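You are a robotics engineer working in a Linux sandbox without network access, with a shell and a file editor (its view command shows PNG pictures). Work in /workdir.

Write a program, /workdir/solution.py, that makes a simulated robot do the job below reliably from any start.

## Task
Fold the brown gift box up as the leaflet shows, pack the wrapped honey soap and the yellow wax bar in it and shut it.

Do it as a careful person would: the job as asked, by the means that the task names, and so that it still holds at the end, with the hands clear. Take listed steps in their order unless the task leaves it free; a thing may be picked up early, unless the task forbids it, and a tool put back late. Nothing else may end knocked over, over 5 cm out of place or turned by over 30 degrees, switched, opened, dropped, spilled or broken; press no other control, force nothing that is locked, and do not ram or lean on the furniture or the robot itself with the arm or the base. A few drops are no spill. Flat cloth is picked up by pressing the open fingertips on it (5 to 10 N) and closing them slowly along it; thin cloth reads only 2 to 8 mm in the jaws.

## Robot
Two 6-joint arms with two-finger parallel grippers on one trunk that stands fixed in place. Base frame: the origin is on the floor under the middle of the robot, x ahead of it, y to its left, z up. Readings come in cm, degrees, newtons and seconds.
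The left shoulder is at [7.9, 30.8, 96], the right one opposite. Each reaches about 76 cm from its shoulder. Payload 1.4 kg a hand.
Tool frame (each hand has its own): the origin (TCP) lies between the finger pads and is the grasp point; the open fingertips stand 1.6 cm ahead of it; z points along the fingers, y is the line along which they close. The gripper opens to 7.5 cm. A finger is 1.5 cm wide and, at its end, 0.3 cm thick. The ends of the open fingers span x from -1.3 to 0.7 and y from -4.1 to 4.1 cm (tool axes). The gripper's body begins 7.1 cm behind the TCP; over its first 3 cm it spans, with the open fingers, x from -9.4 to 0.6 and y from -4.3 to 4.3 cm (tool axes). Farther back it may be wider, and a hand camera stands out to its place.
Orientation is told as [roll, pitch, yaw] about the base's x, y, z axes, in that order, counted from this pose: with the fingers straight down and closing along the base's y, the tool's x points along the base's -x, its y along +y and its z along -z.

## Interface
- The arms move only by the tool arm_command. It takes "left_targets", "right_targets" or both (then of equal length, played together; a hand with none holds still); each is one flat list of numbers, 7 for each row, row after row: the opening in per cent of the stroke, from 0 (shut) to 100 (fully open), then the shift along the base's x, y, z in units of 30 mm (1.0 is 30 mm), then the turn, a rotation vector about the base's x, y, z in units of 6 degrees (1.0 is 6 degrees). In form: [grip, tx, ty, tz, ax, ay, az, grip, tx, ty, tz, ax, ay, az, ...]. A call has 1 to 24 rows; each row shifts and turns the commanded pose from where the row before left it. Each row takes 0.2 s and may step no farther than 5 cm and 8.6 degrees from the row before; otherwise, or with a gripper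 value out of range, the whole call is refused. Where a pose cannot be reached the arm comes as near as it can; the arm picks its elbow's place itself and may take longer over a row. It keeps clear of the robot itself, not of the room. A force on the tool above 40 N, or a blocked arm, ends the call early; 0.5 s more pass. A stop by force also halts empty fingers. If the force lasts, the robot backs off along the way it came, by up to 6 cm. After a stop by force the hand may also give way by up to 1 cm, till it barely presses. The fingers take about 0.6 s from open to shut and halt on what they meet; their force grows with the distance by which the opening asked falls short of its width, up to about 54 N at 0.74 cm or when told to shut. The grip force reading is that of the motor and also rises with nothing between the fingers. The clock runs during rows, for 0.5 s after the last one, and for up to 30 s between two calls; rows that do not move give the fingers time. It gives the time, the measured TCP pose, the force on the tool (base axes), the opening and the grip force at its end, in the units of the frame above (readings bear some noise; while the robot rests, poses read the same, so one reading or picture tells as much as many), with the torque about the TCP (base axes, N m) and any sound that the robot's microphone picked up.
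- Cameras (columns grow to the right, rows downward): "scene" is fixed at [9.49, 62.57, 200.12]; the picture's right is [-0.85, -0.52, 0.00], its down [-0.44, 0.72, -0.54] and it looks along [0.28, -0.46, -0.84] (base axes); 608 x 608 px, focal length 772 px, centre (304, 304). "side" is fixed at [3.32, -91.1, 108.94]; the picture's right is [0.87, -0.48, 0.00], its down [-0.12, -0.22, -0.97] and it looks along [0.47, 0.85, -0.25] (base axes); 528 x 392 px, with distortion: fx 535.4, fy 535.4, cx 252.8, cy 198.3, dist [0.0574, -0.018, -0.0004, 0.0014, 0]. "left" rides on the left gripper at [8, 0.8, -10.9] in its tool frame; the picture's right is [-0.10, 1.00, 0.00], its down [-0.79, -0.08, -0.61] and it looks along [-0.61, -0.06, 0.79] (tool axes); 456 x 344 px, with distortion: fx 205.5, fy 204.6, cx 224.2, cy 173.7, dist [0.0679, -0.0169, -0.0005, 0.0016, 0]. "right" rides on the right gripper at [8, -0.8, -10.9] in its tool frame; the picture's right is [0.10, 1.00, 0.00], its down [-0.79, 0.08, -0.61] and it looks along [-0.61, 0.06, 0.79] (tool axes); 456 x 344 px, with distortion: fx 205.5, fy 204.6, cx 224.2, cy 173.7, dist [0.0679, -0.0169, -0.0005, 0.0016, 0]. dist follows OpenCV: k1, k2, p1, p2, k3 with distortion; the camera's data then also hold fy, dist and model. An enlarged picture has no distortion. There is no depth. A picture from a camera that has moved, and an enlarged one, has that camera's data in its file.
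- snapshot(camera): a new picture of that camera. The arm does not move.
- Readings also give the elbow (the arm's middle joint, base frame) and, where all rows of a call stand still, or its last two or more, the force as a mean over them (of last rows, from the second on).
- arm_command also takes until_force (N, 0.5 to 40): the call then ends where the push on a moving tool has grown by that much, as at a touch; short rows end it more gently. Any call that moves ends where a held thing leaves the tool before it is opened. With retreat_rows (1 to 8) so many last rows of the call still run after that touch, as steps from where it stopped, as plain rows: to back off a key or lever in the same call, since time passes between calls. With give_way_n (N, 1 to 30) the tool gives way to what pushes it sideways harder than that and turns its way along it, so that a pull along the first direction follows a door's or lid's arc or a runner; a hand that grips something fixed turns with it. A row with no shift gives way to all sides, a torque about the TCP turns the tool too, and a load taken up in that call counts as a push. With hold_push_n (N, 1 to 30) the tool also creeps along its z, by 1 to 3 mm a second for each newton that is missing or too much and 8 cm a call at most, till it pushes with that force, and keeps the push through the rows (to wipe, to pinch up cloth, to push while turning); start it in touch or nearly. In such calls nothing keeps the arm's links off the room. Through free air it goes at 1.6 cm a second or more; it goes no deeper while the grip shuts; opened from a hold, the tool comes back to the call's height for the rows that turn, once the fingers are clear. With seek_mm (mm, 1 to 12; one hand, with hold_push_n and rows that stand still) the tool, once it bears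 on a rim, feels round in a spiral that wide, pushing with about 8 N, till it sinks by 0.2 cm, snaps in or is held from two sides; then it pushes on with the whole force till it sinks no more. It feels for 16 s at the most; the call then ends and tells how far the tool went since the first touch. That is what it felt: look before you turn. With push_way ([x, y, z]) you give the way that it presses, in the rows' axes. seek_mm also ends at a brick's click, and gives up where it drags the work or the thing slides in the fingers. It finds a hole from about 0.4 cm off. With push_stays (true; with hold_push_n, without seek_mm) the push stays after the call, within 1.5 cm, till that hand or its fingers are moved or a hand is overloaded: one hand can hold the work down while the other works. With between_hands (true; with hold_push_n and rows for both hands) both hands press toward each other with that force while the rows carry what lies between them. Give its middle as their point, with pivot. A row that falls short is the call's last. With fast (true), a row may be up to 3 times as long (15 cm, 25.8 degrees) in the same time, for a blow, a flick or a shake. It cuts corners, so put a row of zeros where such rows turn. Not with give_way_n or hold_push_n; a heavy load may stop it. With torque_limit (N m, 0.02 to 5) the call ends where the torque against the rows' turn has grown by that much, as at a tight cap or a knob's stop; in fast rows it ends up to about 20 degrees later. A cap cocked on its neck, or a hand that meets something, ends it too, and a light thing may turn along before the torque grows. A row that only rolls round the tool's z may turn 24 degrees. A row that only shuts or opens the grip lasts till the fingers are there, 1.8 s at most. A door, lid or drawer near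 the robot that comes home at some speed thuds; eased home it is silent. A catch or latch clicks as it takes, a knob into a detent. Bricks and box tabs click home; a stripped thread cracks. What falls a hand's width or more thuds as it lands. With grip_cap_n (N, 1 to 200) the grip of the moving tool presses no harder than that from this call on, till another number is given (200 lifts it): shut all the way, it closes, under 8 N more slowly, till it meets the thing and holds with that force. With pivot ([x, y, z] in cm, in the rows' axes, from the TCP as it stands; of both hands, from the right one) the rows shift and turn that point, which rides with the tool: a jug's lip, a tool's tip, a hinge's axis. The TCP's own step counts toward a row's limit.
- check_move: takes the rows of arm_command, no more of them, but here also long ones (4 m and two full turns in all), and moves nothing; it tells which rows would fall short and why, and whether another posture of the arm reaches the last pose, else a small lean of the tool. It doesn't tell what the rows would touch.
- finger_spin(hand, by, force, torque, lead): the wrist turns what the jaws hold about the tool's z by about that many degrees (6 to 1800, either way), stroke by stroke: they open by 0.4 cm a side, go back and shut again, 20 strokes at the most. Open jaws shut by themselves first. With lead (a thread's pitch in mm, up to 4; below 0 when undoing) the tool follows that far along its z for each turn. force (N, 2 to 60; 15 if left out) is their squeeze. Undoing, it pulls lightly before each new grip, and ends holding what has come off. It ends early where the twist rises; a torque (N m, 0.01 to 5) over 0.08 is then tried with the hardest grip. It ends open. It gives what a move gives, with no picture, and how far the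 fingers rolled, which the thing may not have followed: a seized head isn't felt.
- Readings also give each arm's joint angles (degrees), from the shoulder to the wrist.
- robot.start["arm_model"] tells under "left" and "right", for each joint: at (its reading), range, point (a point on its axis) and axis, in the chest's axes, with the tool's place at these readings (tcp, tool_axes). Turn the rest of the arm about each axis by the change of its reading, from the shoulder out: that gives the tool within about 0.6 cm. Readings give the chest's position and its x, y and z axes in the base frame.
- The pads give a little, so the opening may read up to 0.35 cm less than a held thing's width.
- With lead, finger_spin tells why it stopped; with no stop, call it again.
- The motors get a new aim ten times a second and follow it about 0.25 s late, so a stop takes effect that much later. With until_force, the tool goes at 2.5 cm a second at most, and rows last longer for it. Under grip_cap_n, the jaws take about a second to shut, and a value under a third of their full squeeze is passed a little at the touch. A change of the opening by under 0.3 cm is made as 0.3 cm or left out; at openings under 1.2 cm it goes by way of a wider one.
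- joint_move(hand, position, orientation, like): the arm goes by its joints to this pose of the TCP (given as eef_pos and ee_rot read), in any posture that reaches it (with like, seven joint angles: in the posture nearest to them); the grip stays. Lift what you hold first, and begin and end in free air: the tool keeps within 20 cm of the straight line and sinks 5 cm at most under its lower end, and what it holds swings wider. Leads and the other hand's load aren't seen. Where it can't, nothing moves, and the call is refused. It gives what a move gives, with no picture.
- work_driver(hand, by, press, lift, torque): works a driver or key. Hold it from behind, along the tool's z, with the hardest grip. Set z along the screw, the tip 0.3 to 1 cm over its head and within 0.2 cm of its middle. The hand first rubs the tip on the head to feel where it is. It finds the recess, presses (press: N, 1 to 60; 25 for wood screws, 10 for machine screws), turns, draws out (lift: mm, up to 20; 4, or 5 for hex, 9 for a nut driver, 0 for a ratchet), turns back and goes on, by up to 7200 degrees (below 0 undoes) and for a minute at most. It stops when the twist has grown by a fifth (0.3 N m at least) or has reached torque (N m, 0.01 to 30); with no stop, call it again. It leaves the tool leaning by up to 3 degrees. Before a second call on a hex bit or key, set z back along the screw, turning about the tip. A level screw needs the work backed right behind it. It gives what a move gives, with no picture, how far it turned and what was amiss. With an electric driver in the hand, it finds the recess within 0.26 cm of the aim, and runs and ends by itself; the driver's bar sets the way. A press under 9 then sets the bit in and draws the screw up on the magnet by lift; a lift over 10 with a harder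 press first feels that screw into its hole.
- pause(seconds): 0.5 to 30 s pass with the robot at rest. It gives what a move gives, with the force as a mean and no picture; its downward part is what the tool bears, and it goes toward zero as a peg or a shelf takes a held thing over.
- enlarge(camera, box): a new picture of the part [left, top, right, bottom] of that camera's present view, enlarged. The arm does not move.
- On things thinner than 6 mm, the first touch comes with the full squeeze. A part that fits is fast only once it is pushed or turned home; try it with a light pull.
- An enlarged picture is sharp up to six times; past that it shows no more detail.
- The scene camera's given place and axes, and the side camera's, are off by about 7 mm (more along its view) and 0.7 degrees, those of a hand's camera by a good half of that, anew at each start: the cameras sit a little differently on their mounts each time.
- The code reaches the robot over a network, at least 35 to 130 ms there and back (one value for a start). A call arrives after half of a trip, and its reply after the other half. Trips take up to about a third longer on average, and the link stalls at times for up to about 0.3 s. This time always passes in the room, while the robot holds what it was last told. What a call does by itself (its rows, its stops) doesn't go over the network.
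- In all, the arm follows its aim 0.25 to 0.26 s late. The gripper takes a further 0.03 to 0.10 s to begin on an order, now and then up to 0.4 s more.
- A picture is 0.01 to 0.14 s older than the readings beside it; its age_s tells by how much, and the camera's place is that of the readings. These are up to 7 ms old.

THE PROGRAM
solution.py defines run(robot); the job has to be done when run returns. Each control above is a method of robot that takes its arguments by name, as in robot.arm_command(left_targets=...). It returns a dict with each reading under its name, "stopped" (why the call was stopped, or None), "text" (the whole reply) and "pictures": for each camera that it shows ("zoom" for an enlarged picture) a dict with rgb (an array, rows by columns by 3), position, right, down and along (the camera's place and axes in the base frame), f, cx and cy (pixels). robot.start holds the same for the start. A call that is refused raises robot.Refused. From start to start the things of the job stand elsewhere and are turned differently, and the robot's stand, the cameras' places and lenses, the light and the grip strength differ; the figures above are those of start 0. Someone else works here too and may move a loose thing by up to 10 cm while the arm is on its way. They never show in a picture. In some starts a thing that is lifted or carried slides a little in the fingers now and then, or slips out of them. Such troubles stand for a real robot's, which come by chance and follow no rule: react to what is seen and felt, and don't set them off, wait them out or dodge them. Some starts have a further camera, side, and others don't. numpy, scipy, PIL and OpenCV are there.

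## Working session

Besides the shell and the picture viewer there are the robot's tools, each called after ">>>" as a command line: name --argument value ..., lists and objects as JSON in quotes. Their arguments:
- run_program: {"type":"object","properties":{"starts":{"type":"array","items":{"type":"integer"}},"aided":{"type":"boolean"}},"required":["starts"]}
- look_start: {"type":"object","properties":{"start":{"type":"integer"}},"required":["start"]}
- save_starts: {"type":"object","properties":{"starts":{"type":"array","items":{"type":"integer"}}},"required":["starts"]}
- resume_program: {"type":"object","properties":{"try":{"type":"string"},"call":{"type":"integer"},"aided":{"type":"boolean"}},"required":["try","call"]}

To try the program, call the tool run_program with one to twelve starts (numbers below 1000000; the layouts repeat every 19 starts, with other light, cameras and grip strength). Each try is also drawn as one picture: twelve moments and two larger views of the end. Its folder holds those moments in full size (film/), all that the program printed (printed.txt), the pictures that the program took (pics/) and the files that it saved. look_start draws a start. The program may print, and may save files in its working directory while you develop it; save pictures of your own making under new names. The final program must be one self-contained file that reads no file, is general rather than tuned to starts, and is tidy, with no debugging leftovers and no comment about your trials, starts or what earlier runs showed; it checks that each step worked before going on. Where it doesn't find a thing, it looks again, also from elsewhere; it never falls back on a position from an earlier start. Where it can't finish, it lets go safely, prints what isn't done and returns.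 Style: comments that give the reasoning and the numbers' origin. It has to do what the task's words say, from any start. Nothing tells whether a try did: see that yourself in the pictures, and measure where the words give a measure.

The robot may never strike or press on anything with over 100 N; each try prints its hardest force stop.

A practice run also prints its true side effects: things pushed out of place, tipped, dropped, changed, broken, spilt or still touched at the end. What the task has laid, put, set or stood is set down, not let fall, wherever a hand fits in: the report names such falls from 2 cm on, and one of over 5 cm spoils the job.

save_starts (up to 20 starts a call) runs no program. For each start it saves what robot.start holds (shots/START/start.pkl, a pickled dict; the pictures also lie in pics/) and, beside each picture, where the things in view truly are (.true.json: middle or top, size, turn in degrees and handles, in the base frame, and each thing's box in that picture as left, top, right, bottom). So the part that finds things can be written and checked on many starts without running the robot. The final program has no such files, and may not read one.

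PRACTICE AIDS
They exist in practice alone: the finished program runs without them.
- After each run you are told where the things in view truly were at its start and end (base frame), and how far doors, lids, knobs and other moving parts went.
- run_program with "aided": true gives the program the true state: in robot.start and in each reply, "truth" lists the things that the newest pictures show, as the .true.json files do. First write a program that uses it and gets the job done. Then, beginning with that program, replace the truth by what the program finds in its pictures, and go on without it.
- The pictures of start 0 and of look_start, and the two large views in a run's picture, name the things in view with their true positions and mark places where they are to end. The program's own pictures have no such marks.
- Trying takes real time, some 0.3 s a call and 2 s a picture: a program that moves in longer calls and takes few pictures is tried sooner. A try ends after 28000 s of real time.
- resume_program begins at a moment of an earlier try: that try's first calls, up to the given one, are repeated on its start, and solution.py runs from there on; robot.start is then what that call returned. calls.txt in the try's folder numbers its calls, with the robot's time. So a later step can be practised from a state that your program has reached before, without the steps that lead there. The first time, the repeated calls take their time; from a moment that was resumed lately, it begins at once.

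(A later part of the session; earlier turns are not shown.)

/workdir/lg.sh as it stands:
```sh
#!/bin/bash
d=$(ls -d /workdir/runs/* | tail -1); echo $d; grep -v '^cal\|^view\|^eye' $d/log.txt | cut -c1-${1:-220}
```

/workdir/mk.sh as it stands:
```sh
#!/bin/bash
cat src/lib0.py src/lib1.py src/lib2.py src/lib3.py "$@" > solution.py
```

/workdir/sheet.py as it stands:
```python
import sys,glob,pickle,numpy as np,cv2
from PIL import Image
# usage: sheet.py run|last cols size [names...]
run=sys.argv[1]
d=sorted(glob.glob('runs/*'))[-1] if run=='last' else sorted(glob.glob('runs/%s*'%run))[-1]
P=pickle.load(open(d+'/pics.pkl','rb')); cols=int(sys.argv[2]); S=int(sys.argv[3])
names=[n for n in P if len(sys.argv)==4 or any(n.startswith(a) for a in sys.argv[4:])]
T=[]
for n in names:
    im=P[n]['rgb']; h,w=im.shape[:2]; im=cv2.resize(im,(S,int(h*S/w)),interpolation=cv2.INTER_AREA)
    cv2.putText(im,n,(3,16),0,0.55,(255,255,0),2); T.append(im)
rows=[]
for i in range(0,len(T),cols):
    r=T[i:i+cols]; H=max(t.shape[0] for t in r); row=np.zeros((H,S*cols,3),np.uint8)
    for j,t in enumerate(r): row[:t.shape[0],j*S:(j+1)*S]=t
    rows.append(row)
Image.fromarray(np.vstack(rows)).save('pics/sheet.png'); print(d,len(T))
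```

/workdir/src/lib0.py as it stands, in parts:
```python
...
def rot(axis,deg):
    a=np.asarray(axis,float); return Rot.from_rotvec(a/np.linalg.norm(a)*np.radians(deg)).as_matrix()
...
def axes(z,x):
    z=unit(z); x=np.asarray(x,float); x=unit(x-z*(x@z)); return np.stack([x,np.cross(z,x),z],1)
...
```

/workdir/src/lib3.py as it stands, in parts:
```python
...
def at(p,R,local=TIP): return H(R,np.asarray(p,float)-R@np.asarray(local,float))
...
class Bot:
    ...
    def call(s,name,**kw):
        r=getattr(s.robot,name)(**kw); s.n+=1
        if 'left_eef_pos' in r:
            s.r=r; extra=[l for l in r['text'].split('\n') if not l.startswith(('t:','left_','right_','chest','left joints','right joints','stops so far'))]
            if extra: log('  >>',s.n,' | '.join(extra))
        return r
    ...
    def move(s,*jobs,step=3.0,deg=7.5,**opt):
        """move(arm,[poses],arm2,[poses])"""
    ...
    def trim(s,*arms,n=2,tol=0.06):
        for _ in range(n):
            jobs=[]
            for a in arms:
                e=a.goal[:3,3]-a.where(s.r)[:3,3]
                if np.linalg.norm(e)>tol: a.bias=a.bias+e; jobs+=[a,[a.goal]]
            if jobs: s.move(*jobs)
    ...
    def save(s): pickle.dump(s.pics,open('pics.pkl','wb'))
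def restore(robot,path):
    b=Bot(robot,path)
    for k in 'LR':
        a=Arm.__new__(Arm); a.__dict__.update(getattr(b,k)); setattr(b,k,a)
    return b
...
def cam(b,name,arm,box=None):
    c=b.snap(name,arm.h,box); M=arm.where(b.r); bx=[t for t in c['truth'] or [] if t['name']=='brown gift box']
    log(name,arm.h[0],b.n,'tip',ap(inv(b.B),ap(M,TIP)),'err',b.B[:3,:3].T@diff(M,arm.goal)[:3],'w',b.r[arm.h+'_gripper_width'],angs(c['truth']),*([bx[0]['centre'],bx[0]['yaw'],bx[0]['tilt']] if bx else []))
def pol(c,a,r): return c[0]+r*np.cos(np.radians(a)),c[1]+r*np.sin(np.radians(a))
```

>>> resume_program --try "009_start1" --call 36 --aided true

```text
start 1: the program ran to its end; ended at 95 s after 53 calls; force stops 0; side effects: gate box is still touched; picture: runs/013_start1/film.png
truly, at the start (base frame, cm): brown gift box middle [35.6, -8.9, 74.1], turned -98.0 degrees; wrapped honey soap middle [48.4, 18.2, 75.0], turned 131.0 degrees; brown gift box inside top [36.0, -9.0, 74.3], turned -98.0 degrees; yellow wax bar middle [48.1, -35.0, 74.8], turned -161.0 degrees; brown gift box right inner wall middle [33.0, -28.2, 74.1], turned to 0.0 degrees (shut 90.0, open 0.0); brown gift box left inner wall middle [38.2, 10.3, 74.1], turned to 0.0 degrees (shut 90.0, open 0.0); brown gift box right wall top middle [33.4, -24.8, 74.1], turned to 0.0 degrees (shut 90.0, open 0.0); brown gift box left wall top middle [37.7, 6.9, 74.1], turned to 0.0 degrees (shut 90.0, open 0.0); brown gift box right outer wall middle [33.9, -21.3, 74.1], turned to -0.0 degrees (shut 90.0, open 0.0); brown gift box left front ear middle [28.8, 3.5, 74.1], turned to -0.0 degrees (shut 90.0, open 0.0); brown gift box right front ear middle [25.7, -19.1, 74.1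], turned to -0.0 degrees (shut 90.0, open 0.0); brown gift box right back ear middle [42.4, -21.3, 74.1], turned to 0.0 degrees (shut 90.0, open 0.0); brown gift box left outer wall middle [37.3, 3.5, 74.1], turned to -0.0 degrees (shut 90.0, open 0.0)
truly, at the end (base frame, cm): brown gift box middle [35.6, -9.0, 74.1], turned -98.0 degrees; wrapped honey soap middle [48.4, 18.2, 75.0], turned 131.0 degrees; brown gift box inside top [36.0, -9.0, 74.3], turned -98.0 degrees; yellow wax bar middle [48.1, -35.0, 74.8], turned -161.0 degrees; brown gift box left outer wall middle [37.3, 3.4, 74.1], turned to 0.0 degrees (shut 90.0, open 0.0); brown gift box right inner wall middle [33.0, -28.2, 74.3], turned to 1.1 degrees (shut 90.0, open 0.0); brown gift box back wall middle [44.1, -10.1, 74.1], turned to 0.0 degrees (shut 90.0, open 0.0); brown gift box front wall middle [27.2, -7.8, 74.2], turned to 0.0 degrees (shut 90.0, open 0.0); brown gift box left back ear middle [45.5, 1.2, 74.2], turned to 0.0 degrees (shut 90.0, open 0.0); brown gift box left front ear middle [28.8, 3.4, 74.2], turned to 0.0 degrees (shut 90.0, open 0.0); brown gift box right wall top middle [33.5, -24.8, 74.2], turned to 1.0 degrees (shut 90.0, open 0.0); brown gift box left wall top middle [37.8, 6.9, 74.2], turned to -0.0 degrees (shut 90.0, open 0.0); brown gift box right outer wall middle [33.9, -21.4, 74.2], turned to 0.3 degrees (shut 90.0, open 0.0); brown gift box left inner wall middle [38.2, 10.3, 74.2], turned to -0.0 degrees (shut 90.0, open 0.0); brown gift box lid middle [52.4, -11.2, 74.2], turned to -0.0 degrees (shut 90.0, open 0.0); brown gift box right front ear middle [25.8, -19.1, 74.2], turned to -0.0 degrees (shut 90.0, open 0.0)
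truly, parts that move: brown gift box right inner wall turns from 90 (shut) to 0 (open) degrees: 0 at the start, 0 to 3 on the way, 1.1 at the end; brown gift box left inner wall turns from 90 (shut) to 0 (open) degrees: 0 at the start, 0 to 0 on the way, -0 at the end; brown gift box right wall top turns from 90 (shut) to 0 (open) degrees: 0 at the start, 0 to 3.4 on the way, 1 at the end; brown gift box left wall top turns from 90 (shut) to 0 (open) degrees: 0 at the start, 0 to 0 on the way, -0 at the end; brown gift box right outer wall turns from 90 (shut) to 0 (open) degrees: -0 at the start, -0 to 5.9 on the way, 0.3 at the end; brown gift box left front ear turns from 90 (shut) to 0 (open) degrees: -0 at the start, -0 to -0 on the way, 0 at the end; brown gift box right front ear turns from 90 (shut) to 0 (open) degrees: -0 at the start, -0 to -0 on the way, -0 at the end; brown gift box right back ear turns from 90 (shut) to 0 (open) degrees: 0 at the start, 0 to 0 on the way, 0 at the end
```

```bash
cd /workdir; ./lg.sh; python3 sheet.py last 6 270
```

```text
/workdir/runs/013_start1
in12 r 44 tip [20.94, 0.17, 0.35] err [1.14, 0.18, 0.16] w 3.06  [35.6, -9.0, 74.1] -98.0 0
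up12_0 r 46 tip [20.95, 0.11, 0.46] err [1.13, 0.12, -0.23] w 3.06  [35.6, -9.0, 74.1] -98.0 0
up12_1 r 48 tip [20.91, 0.09, 0.76] err [1.1, 0.1, -0.34] w 3.06 Router=2 [35.6, -9.0, 74.1] -98.0 0
up12_2 r 50 tip [20.93, 0.06, 1.11] err [1.11, 0.07, -0.38] w 3.06 Router=2 Rtop=1 [35.6, -9.0, 74.1] -98.0 0
up12_3 r 52 tip [20.89, 0.09, 1.62] err [1.08, 0.09, -0.38] w 3.03 Rinner=2 Router=4 Rtop=2 [35.6, -9.0, 74.1] -98.0 0
up12_4 r 54 tip [20.8, 0.05, 2.45] err [0.99, 0.06, -0.34] w 3.03 Rinner=3 Router=6 Rtop=3 [35.6, -9.0, 74.1] -98.0 0
in45 r 61 tip [21.38, 0.45, 1.32] err [1.22, 0.43, 0.39] w 3.03 Rinner=1 [35.6, -9.0, 74.1] -98.0 0
up45_0 r 63 tip [21.34, 0.34, 1.36] err [1.17, 0.33, -0.06] w 3.03  [35.6, -9.0, 74.1] -98.0 0
up45_1 r 65 tip [21.32, 0.34, 1.39] err [1.14, 0.33, -0.43] w 3.03  [35.6, -9.0, 74.1] -98.0 0
up45_2 r 67 tip [21.38, 0.35, 1.53] err [1.18, 0.35, -0.67] w 3.03  [35.6, -9.0, 74.1] -98.0 0
up45_3 r 69 tip [21.36, 0.35, 1.96] err [1.16, 0.35, -0.75] w 3.06 Rinner=1 Router=2 Rtop=1 [35.6, -9.0, 74.1] -98.0 0
up45_4 r 71 tip [21.28, 0.32, 2.65] err [1.09, 0.31, -0.86] w 3.03 Rinner=2 Router=4 Rtop=2 [35.6, -9.0, 74.1] -98.0 0
in65 r 78 tip [21.89, 0.2, 1.68] err [1.31, 0.18, 0.44] w 3.03 Rinner=1 [35.6, -9.0, 74.1] -98.0 0
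up65_0 r 80 tip [21.88, 0.19, 1.7] err [1.29, 0.18, -0.02] w 3.03 Rinner=1 [35.6, -9.0, 74.1] -98.0 0
up65_1 r 82 tip [21.85, 0.18, 1.73] err [1.27, 0.18, -0.39] w 3.03 Rinner=1 [35.6, -9.0, 74.1] -98.0 0
up65_2 r 84 tip [21.87, 0.17, 1.78] err [1.27, 0.17, -0.71] w 3.03 Rinner=1 [35.6, -9.0, 74.1] -98.0 0
up65_3 r 86 tip [21.81, 0.18, 2.09] err [1.21, 0.17, -0.9] w 3.06 Rinner=1 Router=1 Rtop=1 [35.6, -9.0, 74.1] -98.0 0
up65_4 r 88 tip [21.75, 0.16, 2.84] err [1.15, 0.17, -0.95] w 3.03 Rinner=2 Router=2 Rtop=2 [35.6, -9.0, 74.1] -98.0 0
runs/013_start1 18
```

View /workdir/pics/sheet.png

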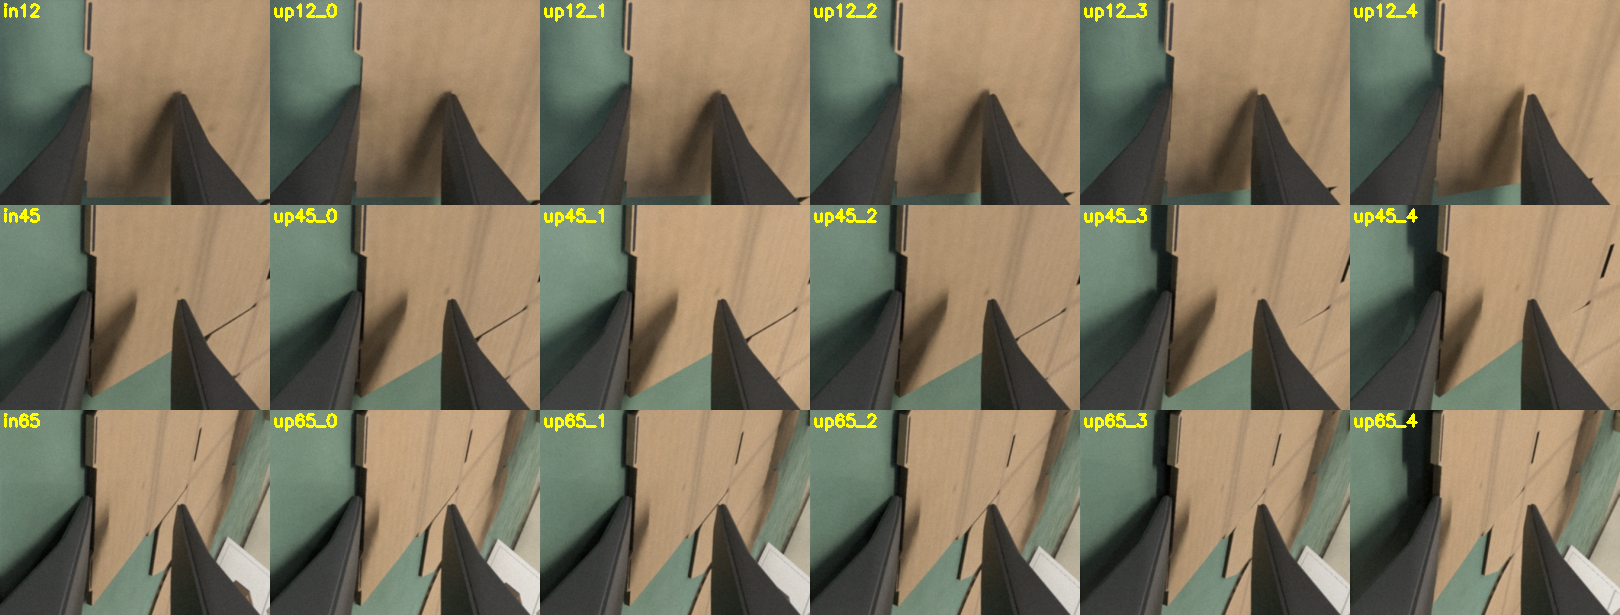

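```bash
cd /workdir
cat > exp/e5.py <<'EOF'
def run(robot):
    b=restore(robot,'/workdir/runs/009_start1/state_cal.pkl'); B=b.B; L,R=b.L,b.R
    try:
        hold=lambda z:B@at((-7,0,T+z),axes(rot(V,-20)@-W,-V))
        def fin(u,w,lean,wd=0):
            Rr=axes(rot(V,lean)@-W,-V); y=Rr[:,1]; s=np.sign(y[0])
            return B@at((u,0,w),Rr,(0.05,s*(wd/2-.3),1.6))
        b.move(L,[(hold(6),0),hold(1)]); b.move(L,[hold(-3)],step=.4)
        lean=10
        b.move(R,[(fin(24,6,lean),0),fin(23.8,1,lean)]); b.trim(R)
        b.move(R,[fin(23.8,-.1,lean),fin(21.2,-.1,lean)],step=.4)
        for a,r in ((10,11.8),(20,11.7),(30,11.6),(40,11.4),(50,11.2),(60,11)):
            b.move(R,[fin(*pol((9.33,.14),a,r),lean)],step=.4); cam(b,'a%d'%a,R)
        b.move(R,[fin(*pol((9.33,.14),60,16),lean)],step=1); cam(b,'free',R)
        for i in range(2): b.call('pause',seconds=10); cam(b,'free%d'%i,R)
    finally: b.save()
EOF
./mk.sh exp/e5.py
```

```text
(no output)
```

>>> resume_program --try "009_start1" --call 36 --aided true

```text
start 1: the program ran to its end; ended at 95 s after 24 calls; force stops 0; side effects: gate box is still touched; picture: runs/014_start1/film.png
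truly, at the start (base frame, cm): brown gift box middle [35.6, -8.9, 74.1], turned -98.0 degrees; wrapped honey soap middle [48.4, 18.2, 75.0], turned 131.0 degrees; brown gift box inside top [36.0, -9.0, 74.3], turned -98.0 degrees; yellow wax bar middle [48.1, -35.0, 74.8], turned -161.0 degrees; brown gift box right inner wall middle [33.0, -28.2, 74.1], turned to 0.0 degrees (shut 90.0, open 0.0); brown gift box left inner wall middle [38.2, 10.3, 74.1], turned to 0.0 degrees (shut 90.0, open 0.0); brown gift box right wall top middle [33.4, -24.8, 74.1], turned to 0.0 degrees (shut 90.0, open 0.0); brown gift box left wall top middle [37.7, 6.9, 74.1], turned to 0.0 degrees (shut 90.0, open 0.0); brown gift box right outer wall middle [33.9, -21.3, 74.1], turned to -0.0 degrees (shut 90.0, open 0.0); brown gift box left front ear middle [28.8, 3.5, 74.1], turned to -0.0 degrees (shut 90.0, open 0.0); brown gift box right front ear middle [25.7, -19.1, 74.1], turned to -0.0 degrees (shut 90.0, open 0.0); brown gift box right back ear middle [42.4, -21.3, 74.1], turned to 0.0 degrees (shut 90.0, open 0.0); brown gift box left outer wall middle [37.3, 3.5, 74.1], turned to -0.0 degrees (shut 90.0, open 0.0)
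truly, at the end (base frame, cm): brown gift box middle [35.6, -9.1, 74.1], turned -98.0 degrees; wrapped honey soap middle [48.4, 18.2, 75.0], turned 131.0 degrees; brown gift box inside top [36.0, -9.2, 74.3], turned -98.0 degrees; yellow wax bar middle [48.1, -35.0, 74.8], turned -161.0 degrees; brown gift box left outer wall middle [37.3, 3.3, 74.1], turned to 0.0 degrees (shut 90.0, open 0.0); brown gift box left wall top middle [37.8, 6.7, 74.2], turned to -0.0 degrees (shut 90.0, open 0.0); brown gift box left back ear middle [45.5, 1.1, 74.2], turned to 0.0 degrees (shut 90.0, open 0.0); brown gift box left front ear middle [28.8, 3.3, 74.2], turned to 0.0 degrees (shut 90.0, open 0.0); brown gift box back wall middle [44.1, -10.2, 74.1], turned to 0.0 degrees (shut 90.0, open 0.0); brown gift box front wall middle [27.2, -8.0, 74.2], turned to 0.0 degrees (shut 90.0, open 0.0); brown gift box left inner wall middle [38.2, 10.1, 74.2], turned to -0.0 degrees (shut 90.0, open 0.0); brown gift box right wall top middle [33.5, -24.9, 74.2], turned to -0.1 degrees (shut 90.0, open 0.0); brown gift box right inner wall middle [33.0, -28.3, 74.2], turned to 0.0 degrees (shut 90.0, open 0.0); brown gift box right outer wall middle [34.0, -21.5, 74.2], turned to 0.3 degrees (shut 90.0, open 0.0); brown gift box left lid wing middle [53.8, -0.9, 74.2], turned to 0.0 degrees (shut 90.0, open 0.0); brown gift box right front ear middle [25.8, -19.2, 74.2], turned to -0.0 degrees (shut 90.0, open 0.0)
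truly, parts that move: brown gift box right inner wall turns from 90 (shut) to 0 (open) degrees: 0 at the start, 0 to 2.5 on the way, 0 at the end; brown gift box left inner wall turns from 90 (shut) to 0 (open) degrees: 0 at the start, 0 to 0 on the way, -0 at the end; brown gift box right wall top turns from 90 (shut) to 0 (open) degrees: 0 at the start, -0.1 to 2.8 on the way, -0.1 at the end; brown gift box left wall top turns from 90 (shut) to 0 (open) degrees: 0 at the start, 0 to 0 on the way, -0 at the end; brown gift box right outer wall turns from 90 (shut) to 0 (open) degrees: -0 at the start, -0 to 4.4 on the way, 0.3 at the end; brown gift box left front ear turns from 90 (shut) to 0 (open) degrees: -0 at the start, -0 to -0 on the way, 0 at the end; brown gift box right front ear turns from 90 (shut) to 0 (open) degrees: -0 at the start, -0 to -0 on the way, -0 at the end; brown gift box right back ear turns from 90 (shut) to 0 (open) degrees: 0 at the start, 0 to 0 on the way, -0 at the end
```

```bash
cd /workdir; ./lg.sh; python3 sheet.py last 5 270
```

```text
/workdir/runs/014_start1
a10 r 44 tip [22.59, -0.06, 1.79] err [1.26, -0.05, -0.33] w 0.0 Rinner=2 Router=4 Rtop=3 [35.6, -9.0, 74.1] -98.0 0
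a20 r 46 tip [21.18, -0.08, 3.87] err [0.51, -0.06, -0.21] w 0.0  [35.6, -9.0, 74.1] -98.0 0
a30 r 48 tip [20.03, -0.14, 5.68] err [0.32, -0.12, -0.21] w 0.0  [35.6, -9.0, 74.1] -98.0 0
a40 r 50 tip [18.62, -0.03, 7.15] err [0.22, -0.02, -0.26] w 0.0  [35.6, -9.0, 74.1] -98.0 0
a50 r 52 tip [16.96, -0.09, 8.37] err [0.11, -0.07, -0.29] w 0.0  [35.6, -9.0, 74.1] -98.0 0
a60 r 54 tip [15.23, -0.15, 9.34] err [0.09, -0.14, -0.27] w 0.0  [35.6, -9.0, 74.1] -98.0 0
free r 56 tip [17.51, -0.22, 13.71] err [-0.13, -0.21, -0.23] w 0.0  [35.6, -9.0, 74.1] -98.0 0
free0 r 58 tip [17.52, -0.13, 13.71] err [-0.13, -0.12, -0.23] w 0.0  [35.6, -9.1, 74.1] -98.0 0
free1 r 60 tip [17.51, -0.1, 13.74] err [-0.13, -0.09, -0.2] w 0.0  [35.6, -9.1, 74.1] -98.0 0
runs/014_start1 9
```

View /workdir/pics/sheet.png

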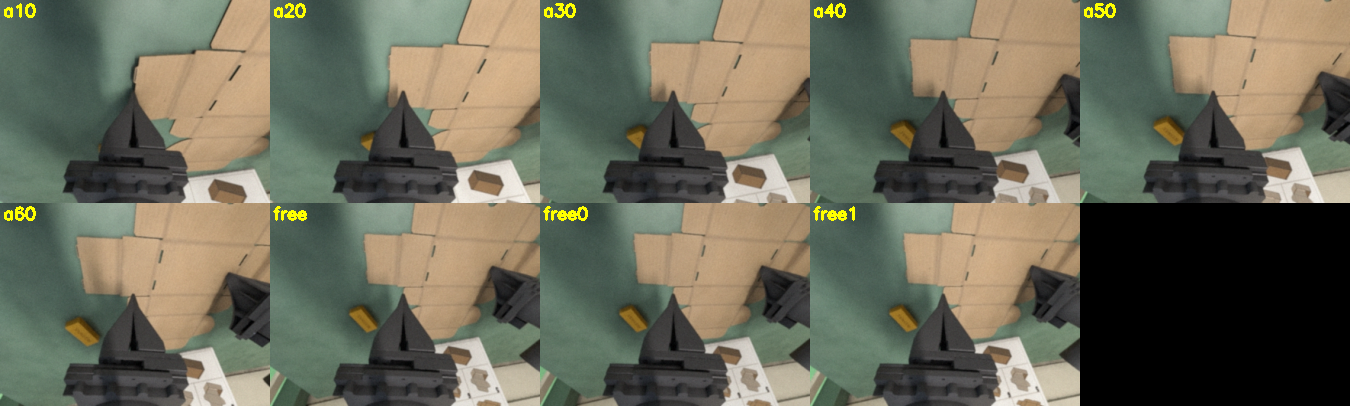

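```bash
cd /workdir; cat > exp/e5.py <<'EOF'
def run(robot):
    b=restore(robot,'/workdir/runs/009_start1/state_cal.pkl'); B=b.B; L,R=b.L,b.R
    try:
        hold=lambda z:B@at((-7,0,T+z),axes(rot(V,-20)@-W,-V))
        def fin(u,w,lean,wd=3):
            Rr=axes(rot(V,lean)@-W,-V); y=Rr[:,1]; s=np.sign(y[0])
            return B@at((u,0,w),Rr,(0.05,s*(wd/2),1.6))
        b.move(L,[(hold(6),0),hold(1)]); b.move(L,[hold(-3)],step=.4)
        lean=10
        b.move(R,[(fin(24,6,lean),40),fin(23.8,1,lean)]); b.trim(R)
        b.move(R,[fin(23.8,-.1,lean),fin(21.2,-.1,lean)],step=.4)
        for a,r in ((10,11.7),(20,11.5),(30,11.3),(40,11.1),(50,10.8),(60,10.5)):
            b.move(R,[fin(*pol((9.33,.14),a,r),lean)],step=.4); cam(b,'a%d'%a,R)
        b.move(R,[(fin(*pol((9.33,.14),62,16),lean),40)],step=.5); cam(b,'free',R)
        for i in range(2): b.call('pause',seconds=10); cam(b,'free%d'%i,R)
    finally: b.save()
EOF
./mk.sh exp/e5.py
```

```text
(no output)
```

>>> resume_program --try "009_start1" --call 36 --aided true

```text
start 1: the program ran to its end; ended at 96 s after 24 calls; force stops 0; side effects: gate box is still touched; picture: runs/015_start1/film.png
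truly, at the start (base frame, cm): brown gift box middle [35.6, -8.9, 74.1], turned -98.0 degrees; wrapped honey soap middle [48.4, 18.2, 75.0], turned 131.0 degrees; brown gift box inside top [36.0, -9.0, 74.3], turned -98.0 degrees; yellow wax bar middle [48.1, -35.0, 74.8], turned -161.0 degrees; brown gift box right inner wall middle [33.0, -28.2, 74.1], turned to 0.0 degrees (shut 90.0, open 0.0); brown gift box left inner wall middle [38.2, 10.3, 74.1], turned to 0.0 degrees (shut 90.0, open 0.0); brown gift box right wall top middle [33.4, -24.8, 74.1], turned to 0.0 degrees (shut 90.0, open 0.0); brown gift box left wall top middle [37.7, 6.9, 74.1], turned to 0.0 degrees (shut 90.0, open 0.0); brown gift box right outer wall middle [33.9, -21.3, 74.1], turned to -0.0 degrees (shut 90.0, open 0.0); brown gift box left front ear middle [28.8, 3.5, 74.1], turned to -0.0 degrees (shut 90.0, open 0.0); brown gift box right front ear middle [25.7, -19.1, 74.1], turned to -0.0 degrees (shut 90.0, open 0.0); brown gift box right back ear middle [42.4, -21.3, 74.1], turned to 0.0 degrees (shut 90.0, open 0.0); brown gift box left outer wall middle [37.3, 3.5, 74.1], turned to -0.0 degrees (shut 90.0, open 0.0)
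truly, at the end (base frame, cm): brown gift box middle [35.6, -9.1, 74.1], turned -98.0 degrees; wrapped honey soap middle [48.4, 18.2, 75.0], turned 131.0 degrees; brown gift box inside top [36.0, -9.1, 74.3], turned -98.0 degrees; yellow wax bar middle [48.1, -35.0, 74.8], turned -161.0 degrees; brown gift box left outer wall middle [37.3, 3.3, 74.2], turned to 0.0 degrees (shut 90.0, open 0.0); brown gift box left wall top middle [37.8, 6.8, 74.2], turned to -0.0 degrees (shut 90.0, open 0.0); brown gift box left back ear middle [45.5, 1.1, 74.2], turned to 0.0 degrees (shut 90.0, open 0.0); brown gift box left front ear middle [28.8, 3.3, 74.2], turned to 0.0 degrees (shut 90.0, open 0.0); brown gift box back wall middle [44.1, -10.2, 74.1], turned to 0.0 degrees (shut 90.0, open 0.0); brown gift box front wall middle [27.2, -8.0, 74.2], turned to 0.1 degrees (shut 90.0, open 0.0); brown gift box left inner wall middle [38.2, 10.2, 74.2], turned to -0.0 degrees (shut 90.0, open 0.0); brown gift box right wall top middle [33.5, -24.9, 74.2], turned to 9.0 degrees (shut 90.0, open 0.0); brown gift box right inner wall middle [33.1, -28.3, 74.7], turned to -1.6 degrees (shut 90.0, open 0.0); brown gift box right outer wall middle [34.0, -21.5, 74.2], turned to 0.1 degrees (shut 90.0, open 0.0); brown gift box left lid wing middle [53.8, -0.9, 74.1], turned to 0.0 degrees (shut 90.0, open 0.0); brown gift box right front ear middle [25.8, -19.2, 74.2], turned to -0.0 degrees (shut 90.0, open 0.0)
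truly, parts that move: brown gift box right inner wall turns from 90 (shut) to 0 (open) degrees: 0 at the start, -1.6 to 14.6 on the way, -1.6 at the end; brown gift box left inner wall turns from 90 (shut) to 0 (open) degrees: 0 at the start, 0 to 0 on the way, -0 at the end; brown gift box right wall top turns from 90 (shut) to 0 (open) degrees: 0 at the start, 0 to 20.9 on the way, 9 at the end; brown gift box left wall top turns from 90 (shut) to 0 (open) degrees: 0 at the start, 0 to 0 on the way, -0 at the end; brown gift box right outer wall turns from 90 (shut) to 0 (open) degrees: -0 at the start, -0 to 8.3 on the way, 0.1 at the end; brown gift box left front ear turns from 90 (shut) to 0 (open) degrees: -0 at the start, -0 to -0 on the way, 0 at the end; brown gift box right front ear turns from 90 (shut) to 0 (open) degrees: -0 at the start, -0 to -0 on the way, -0 at the end; brown gift box right back ear turns from 90 (shut) to 0 (open) degrees: 0 at the start, 0 to 0 on the way, -0 at the end
```

```bash
cd /workdir; ./lg.sh
```

```text
/workdir/runs/015_start1
a10 r 44 tip [20.86, -0.19, 1.98] err [1.39, -0.19, -0.44] w 3.06 Rinner=3 Router=4 Rtop=3 [35.6, -9.0, 74.1] -98.0 0
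a20 r 46 tip [20.29, -0.19, 3.91] err [1.52, -0.18, -0.41] w 3.06 Rinner=10 Router=7 Rtop=10 [35.6, -9.0, 74.1] -98.0 0
a30 r 48 tip [19.15, -0.17, 5.76] err [1.4, -0.15, -0.28] w 3.06 Rinner=15 Router=8 Rtop=21 [35.6, -9.0, 74.1] -98.0 0
a40 r 50 tip [16.95, -0.34, 7.2] err [0.54, -0.31, -0.33] w 3.03 Rinner=-2 Rtop=9 [35.6, -9.0, 74.1] -98.0 0
a50 r 52 tip [14.93, -0.1, 8.48] err [0.12, -0.09, -0.19] w 3.03 Rinner=-2 Rtop=9 [35.6, -9.0, 74.1] -98.0 0
a60 r 54 tip [13.29, -0.37, 9.12] err [0.17, -0.35, -0.37] w 3.03 Rinner=-2 Rtop=9 [35.6, -9.0, 74.1] -98.0 0
free r 56 tip [15.25, -0.21, 14.24] err [-0.14, -0.19, -0.29] w 3.03 Rinner=-2 Rtop=9 [35.6, -9.0, 74.1] -98.0 0
free0 r 58 tip [15.22, -0.14, 14.29] err [-0.16, -0.13, -0.24] w 3.03 Rinner=-2 Rtop=9 [35.6, -9.1, 74.1] -98.0 0
free1 r 60 tip [15.23, -0.12, 14.32] err [-0.15, -0.11, -0.21] w 3.03 Rinner=-2 Rtop=9 [35.6, -9.1, 74.1] -98.0 0
```

```bash
cd /workdir; ls; cat mk.sh lg.sh; wc -l src/* exp/*
```

```text
L.py
a1.py
a2.py
a3.py
exp
gm.py
lg.sh
mk.sh
outl.py
pics
rect.py
runs
sheet.py
shots
solution.py
src
start0
top.py
#!/bin/bash
cat src/lib0.py src/lib1.py src/lib2.py src/lib3.py "$@" > solution.py
#!/bin/bash
d=$(ls -d /workdir/runs/* | tail -1); echo $d; grep -v '^cal\|^view\|^eye' $d/log.txt | cut -c1-${1:-220}
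   70 src/lib0.py
   73 src/lib1.py
   69 src/lib2.py
  127 src/lib3.py
   18 exp/cal.py
  363 exp/cal1.pkl
    7 exp/e1.py
   16 exp/e2.py
   13 exp/e3.py
   12 exp/e4.py
   16 exp/e5.py
  784 total
```

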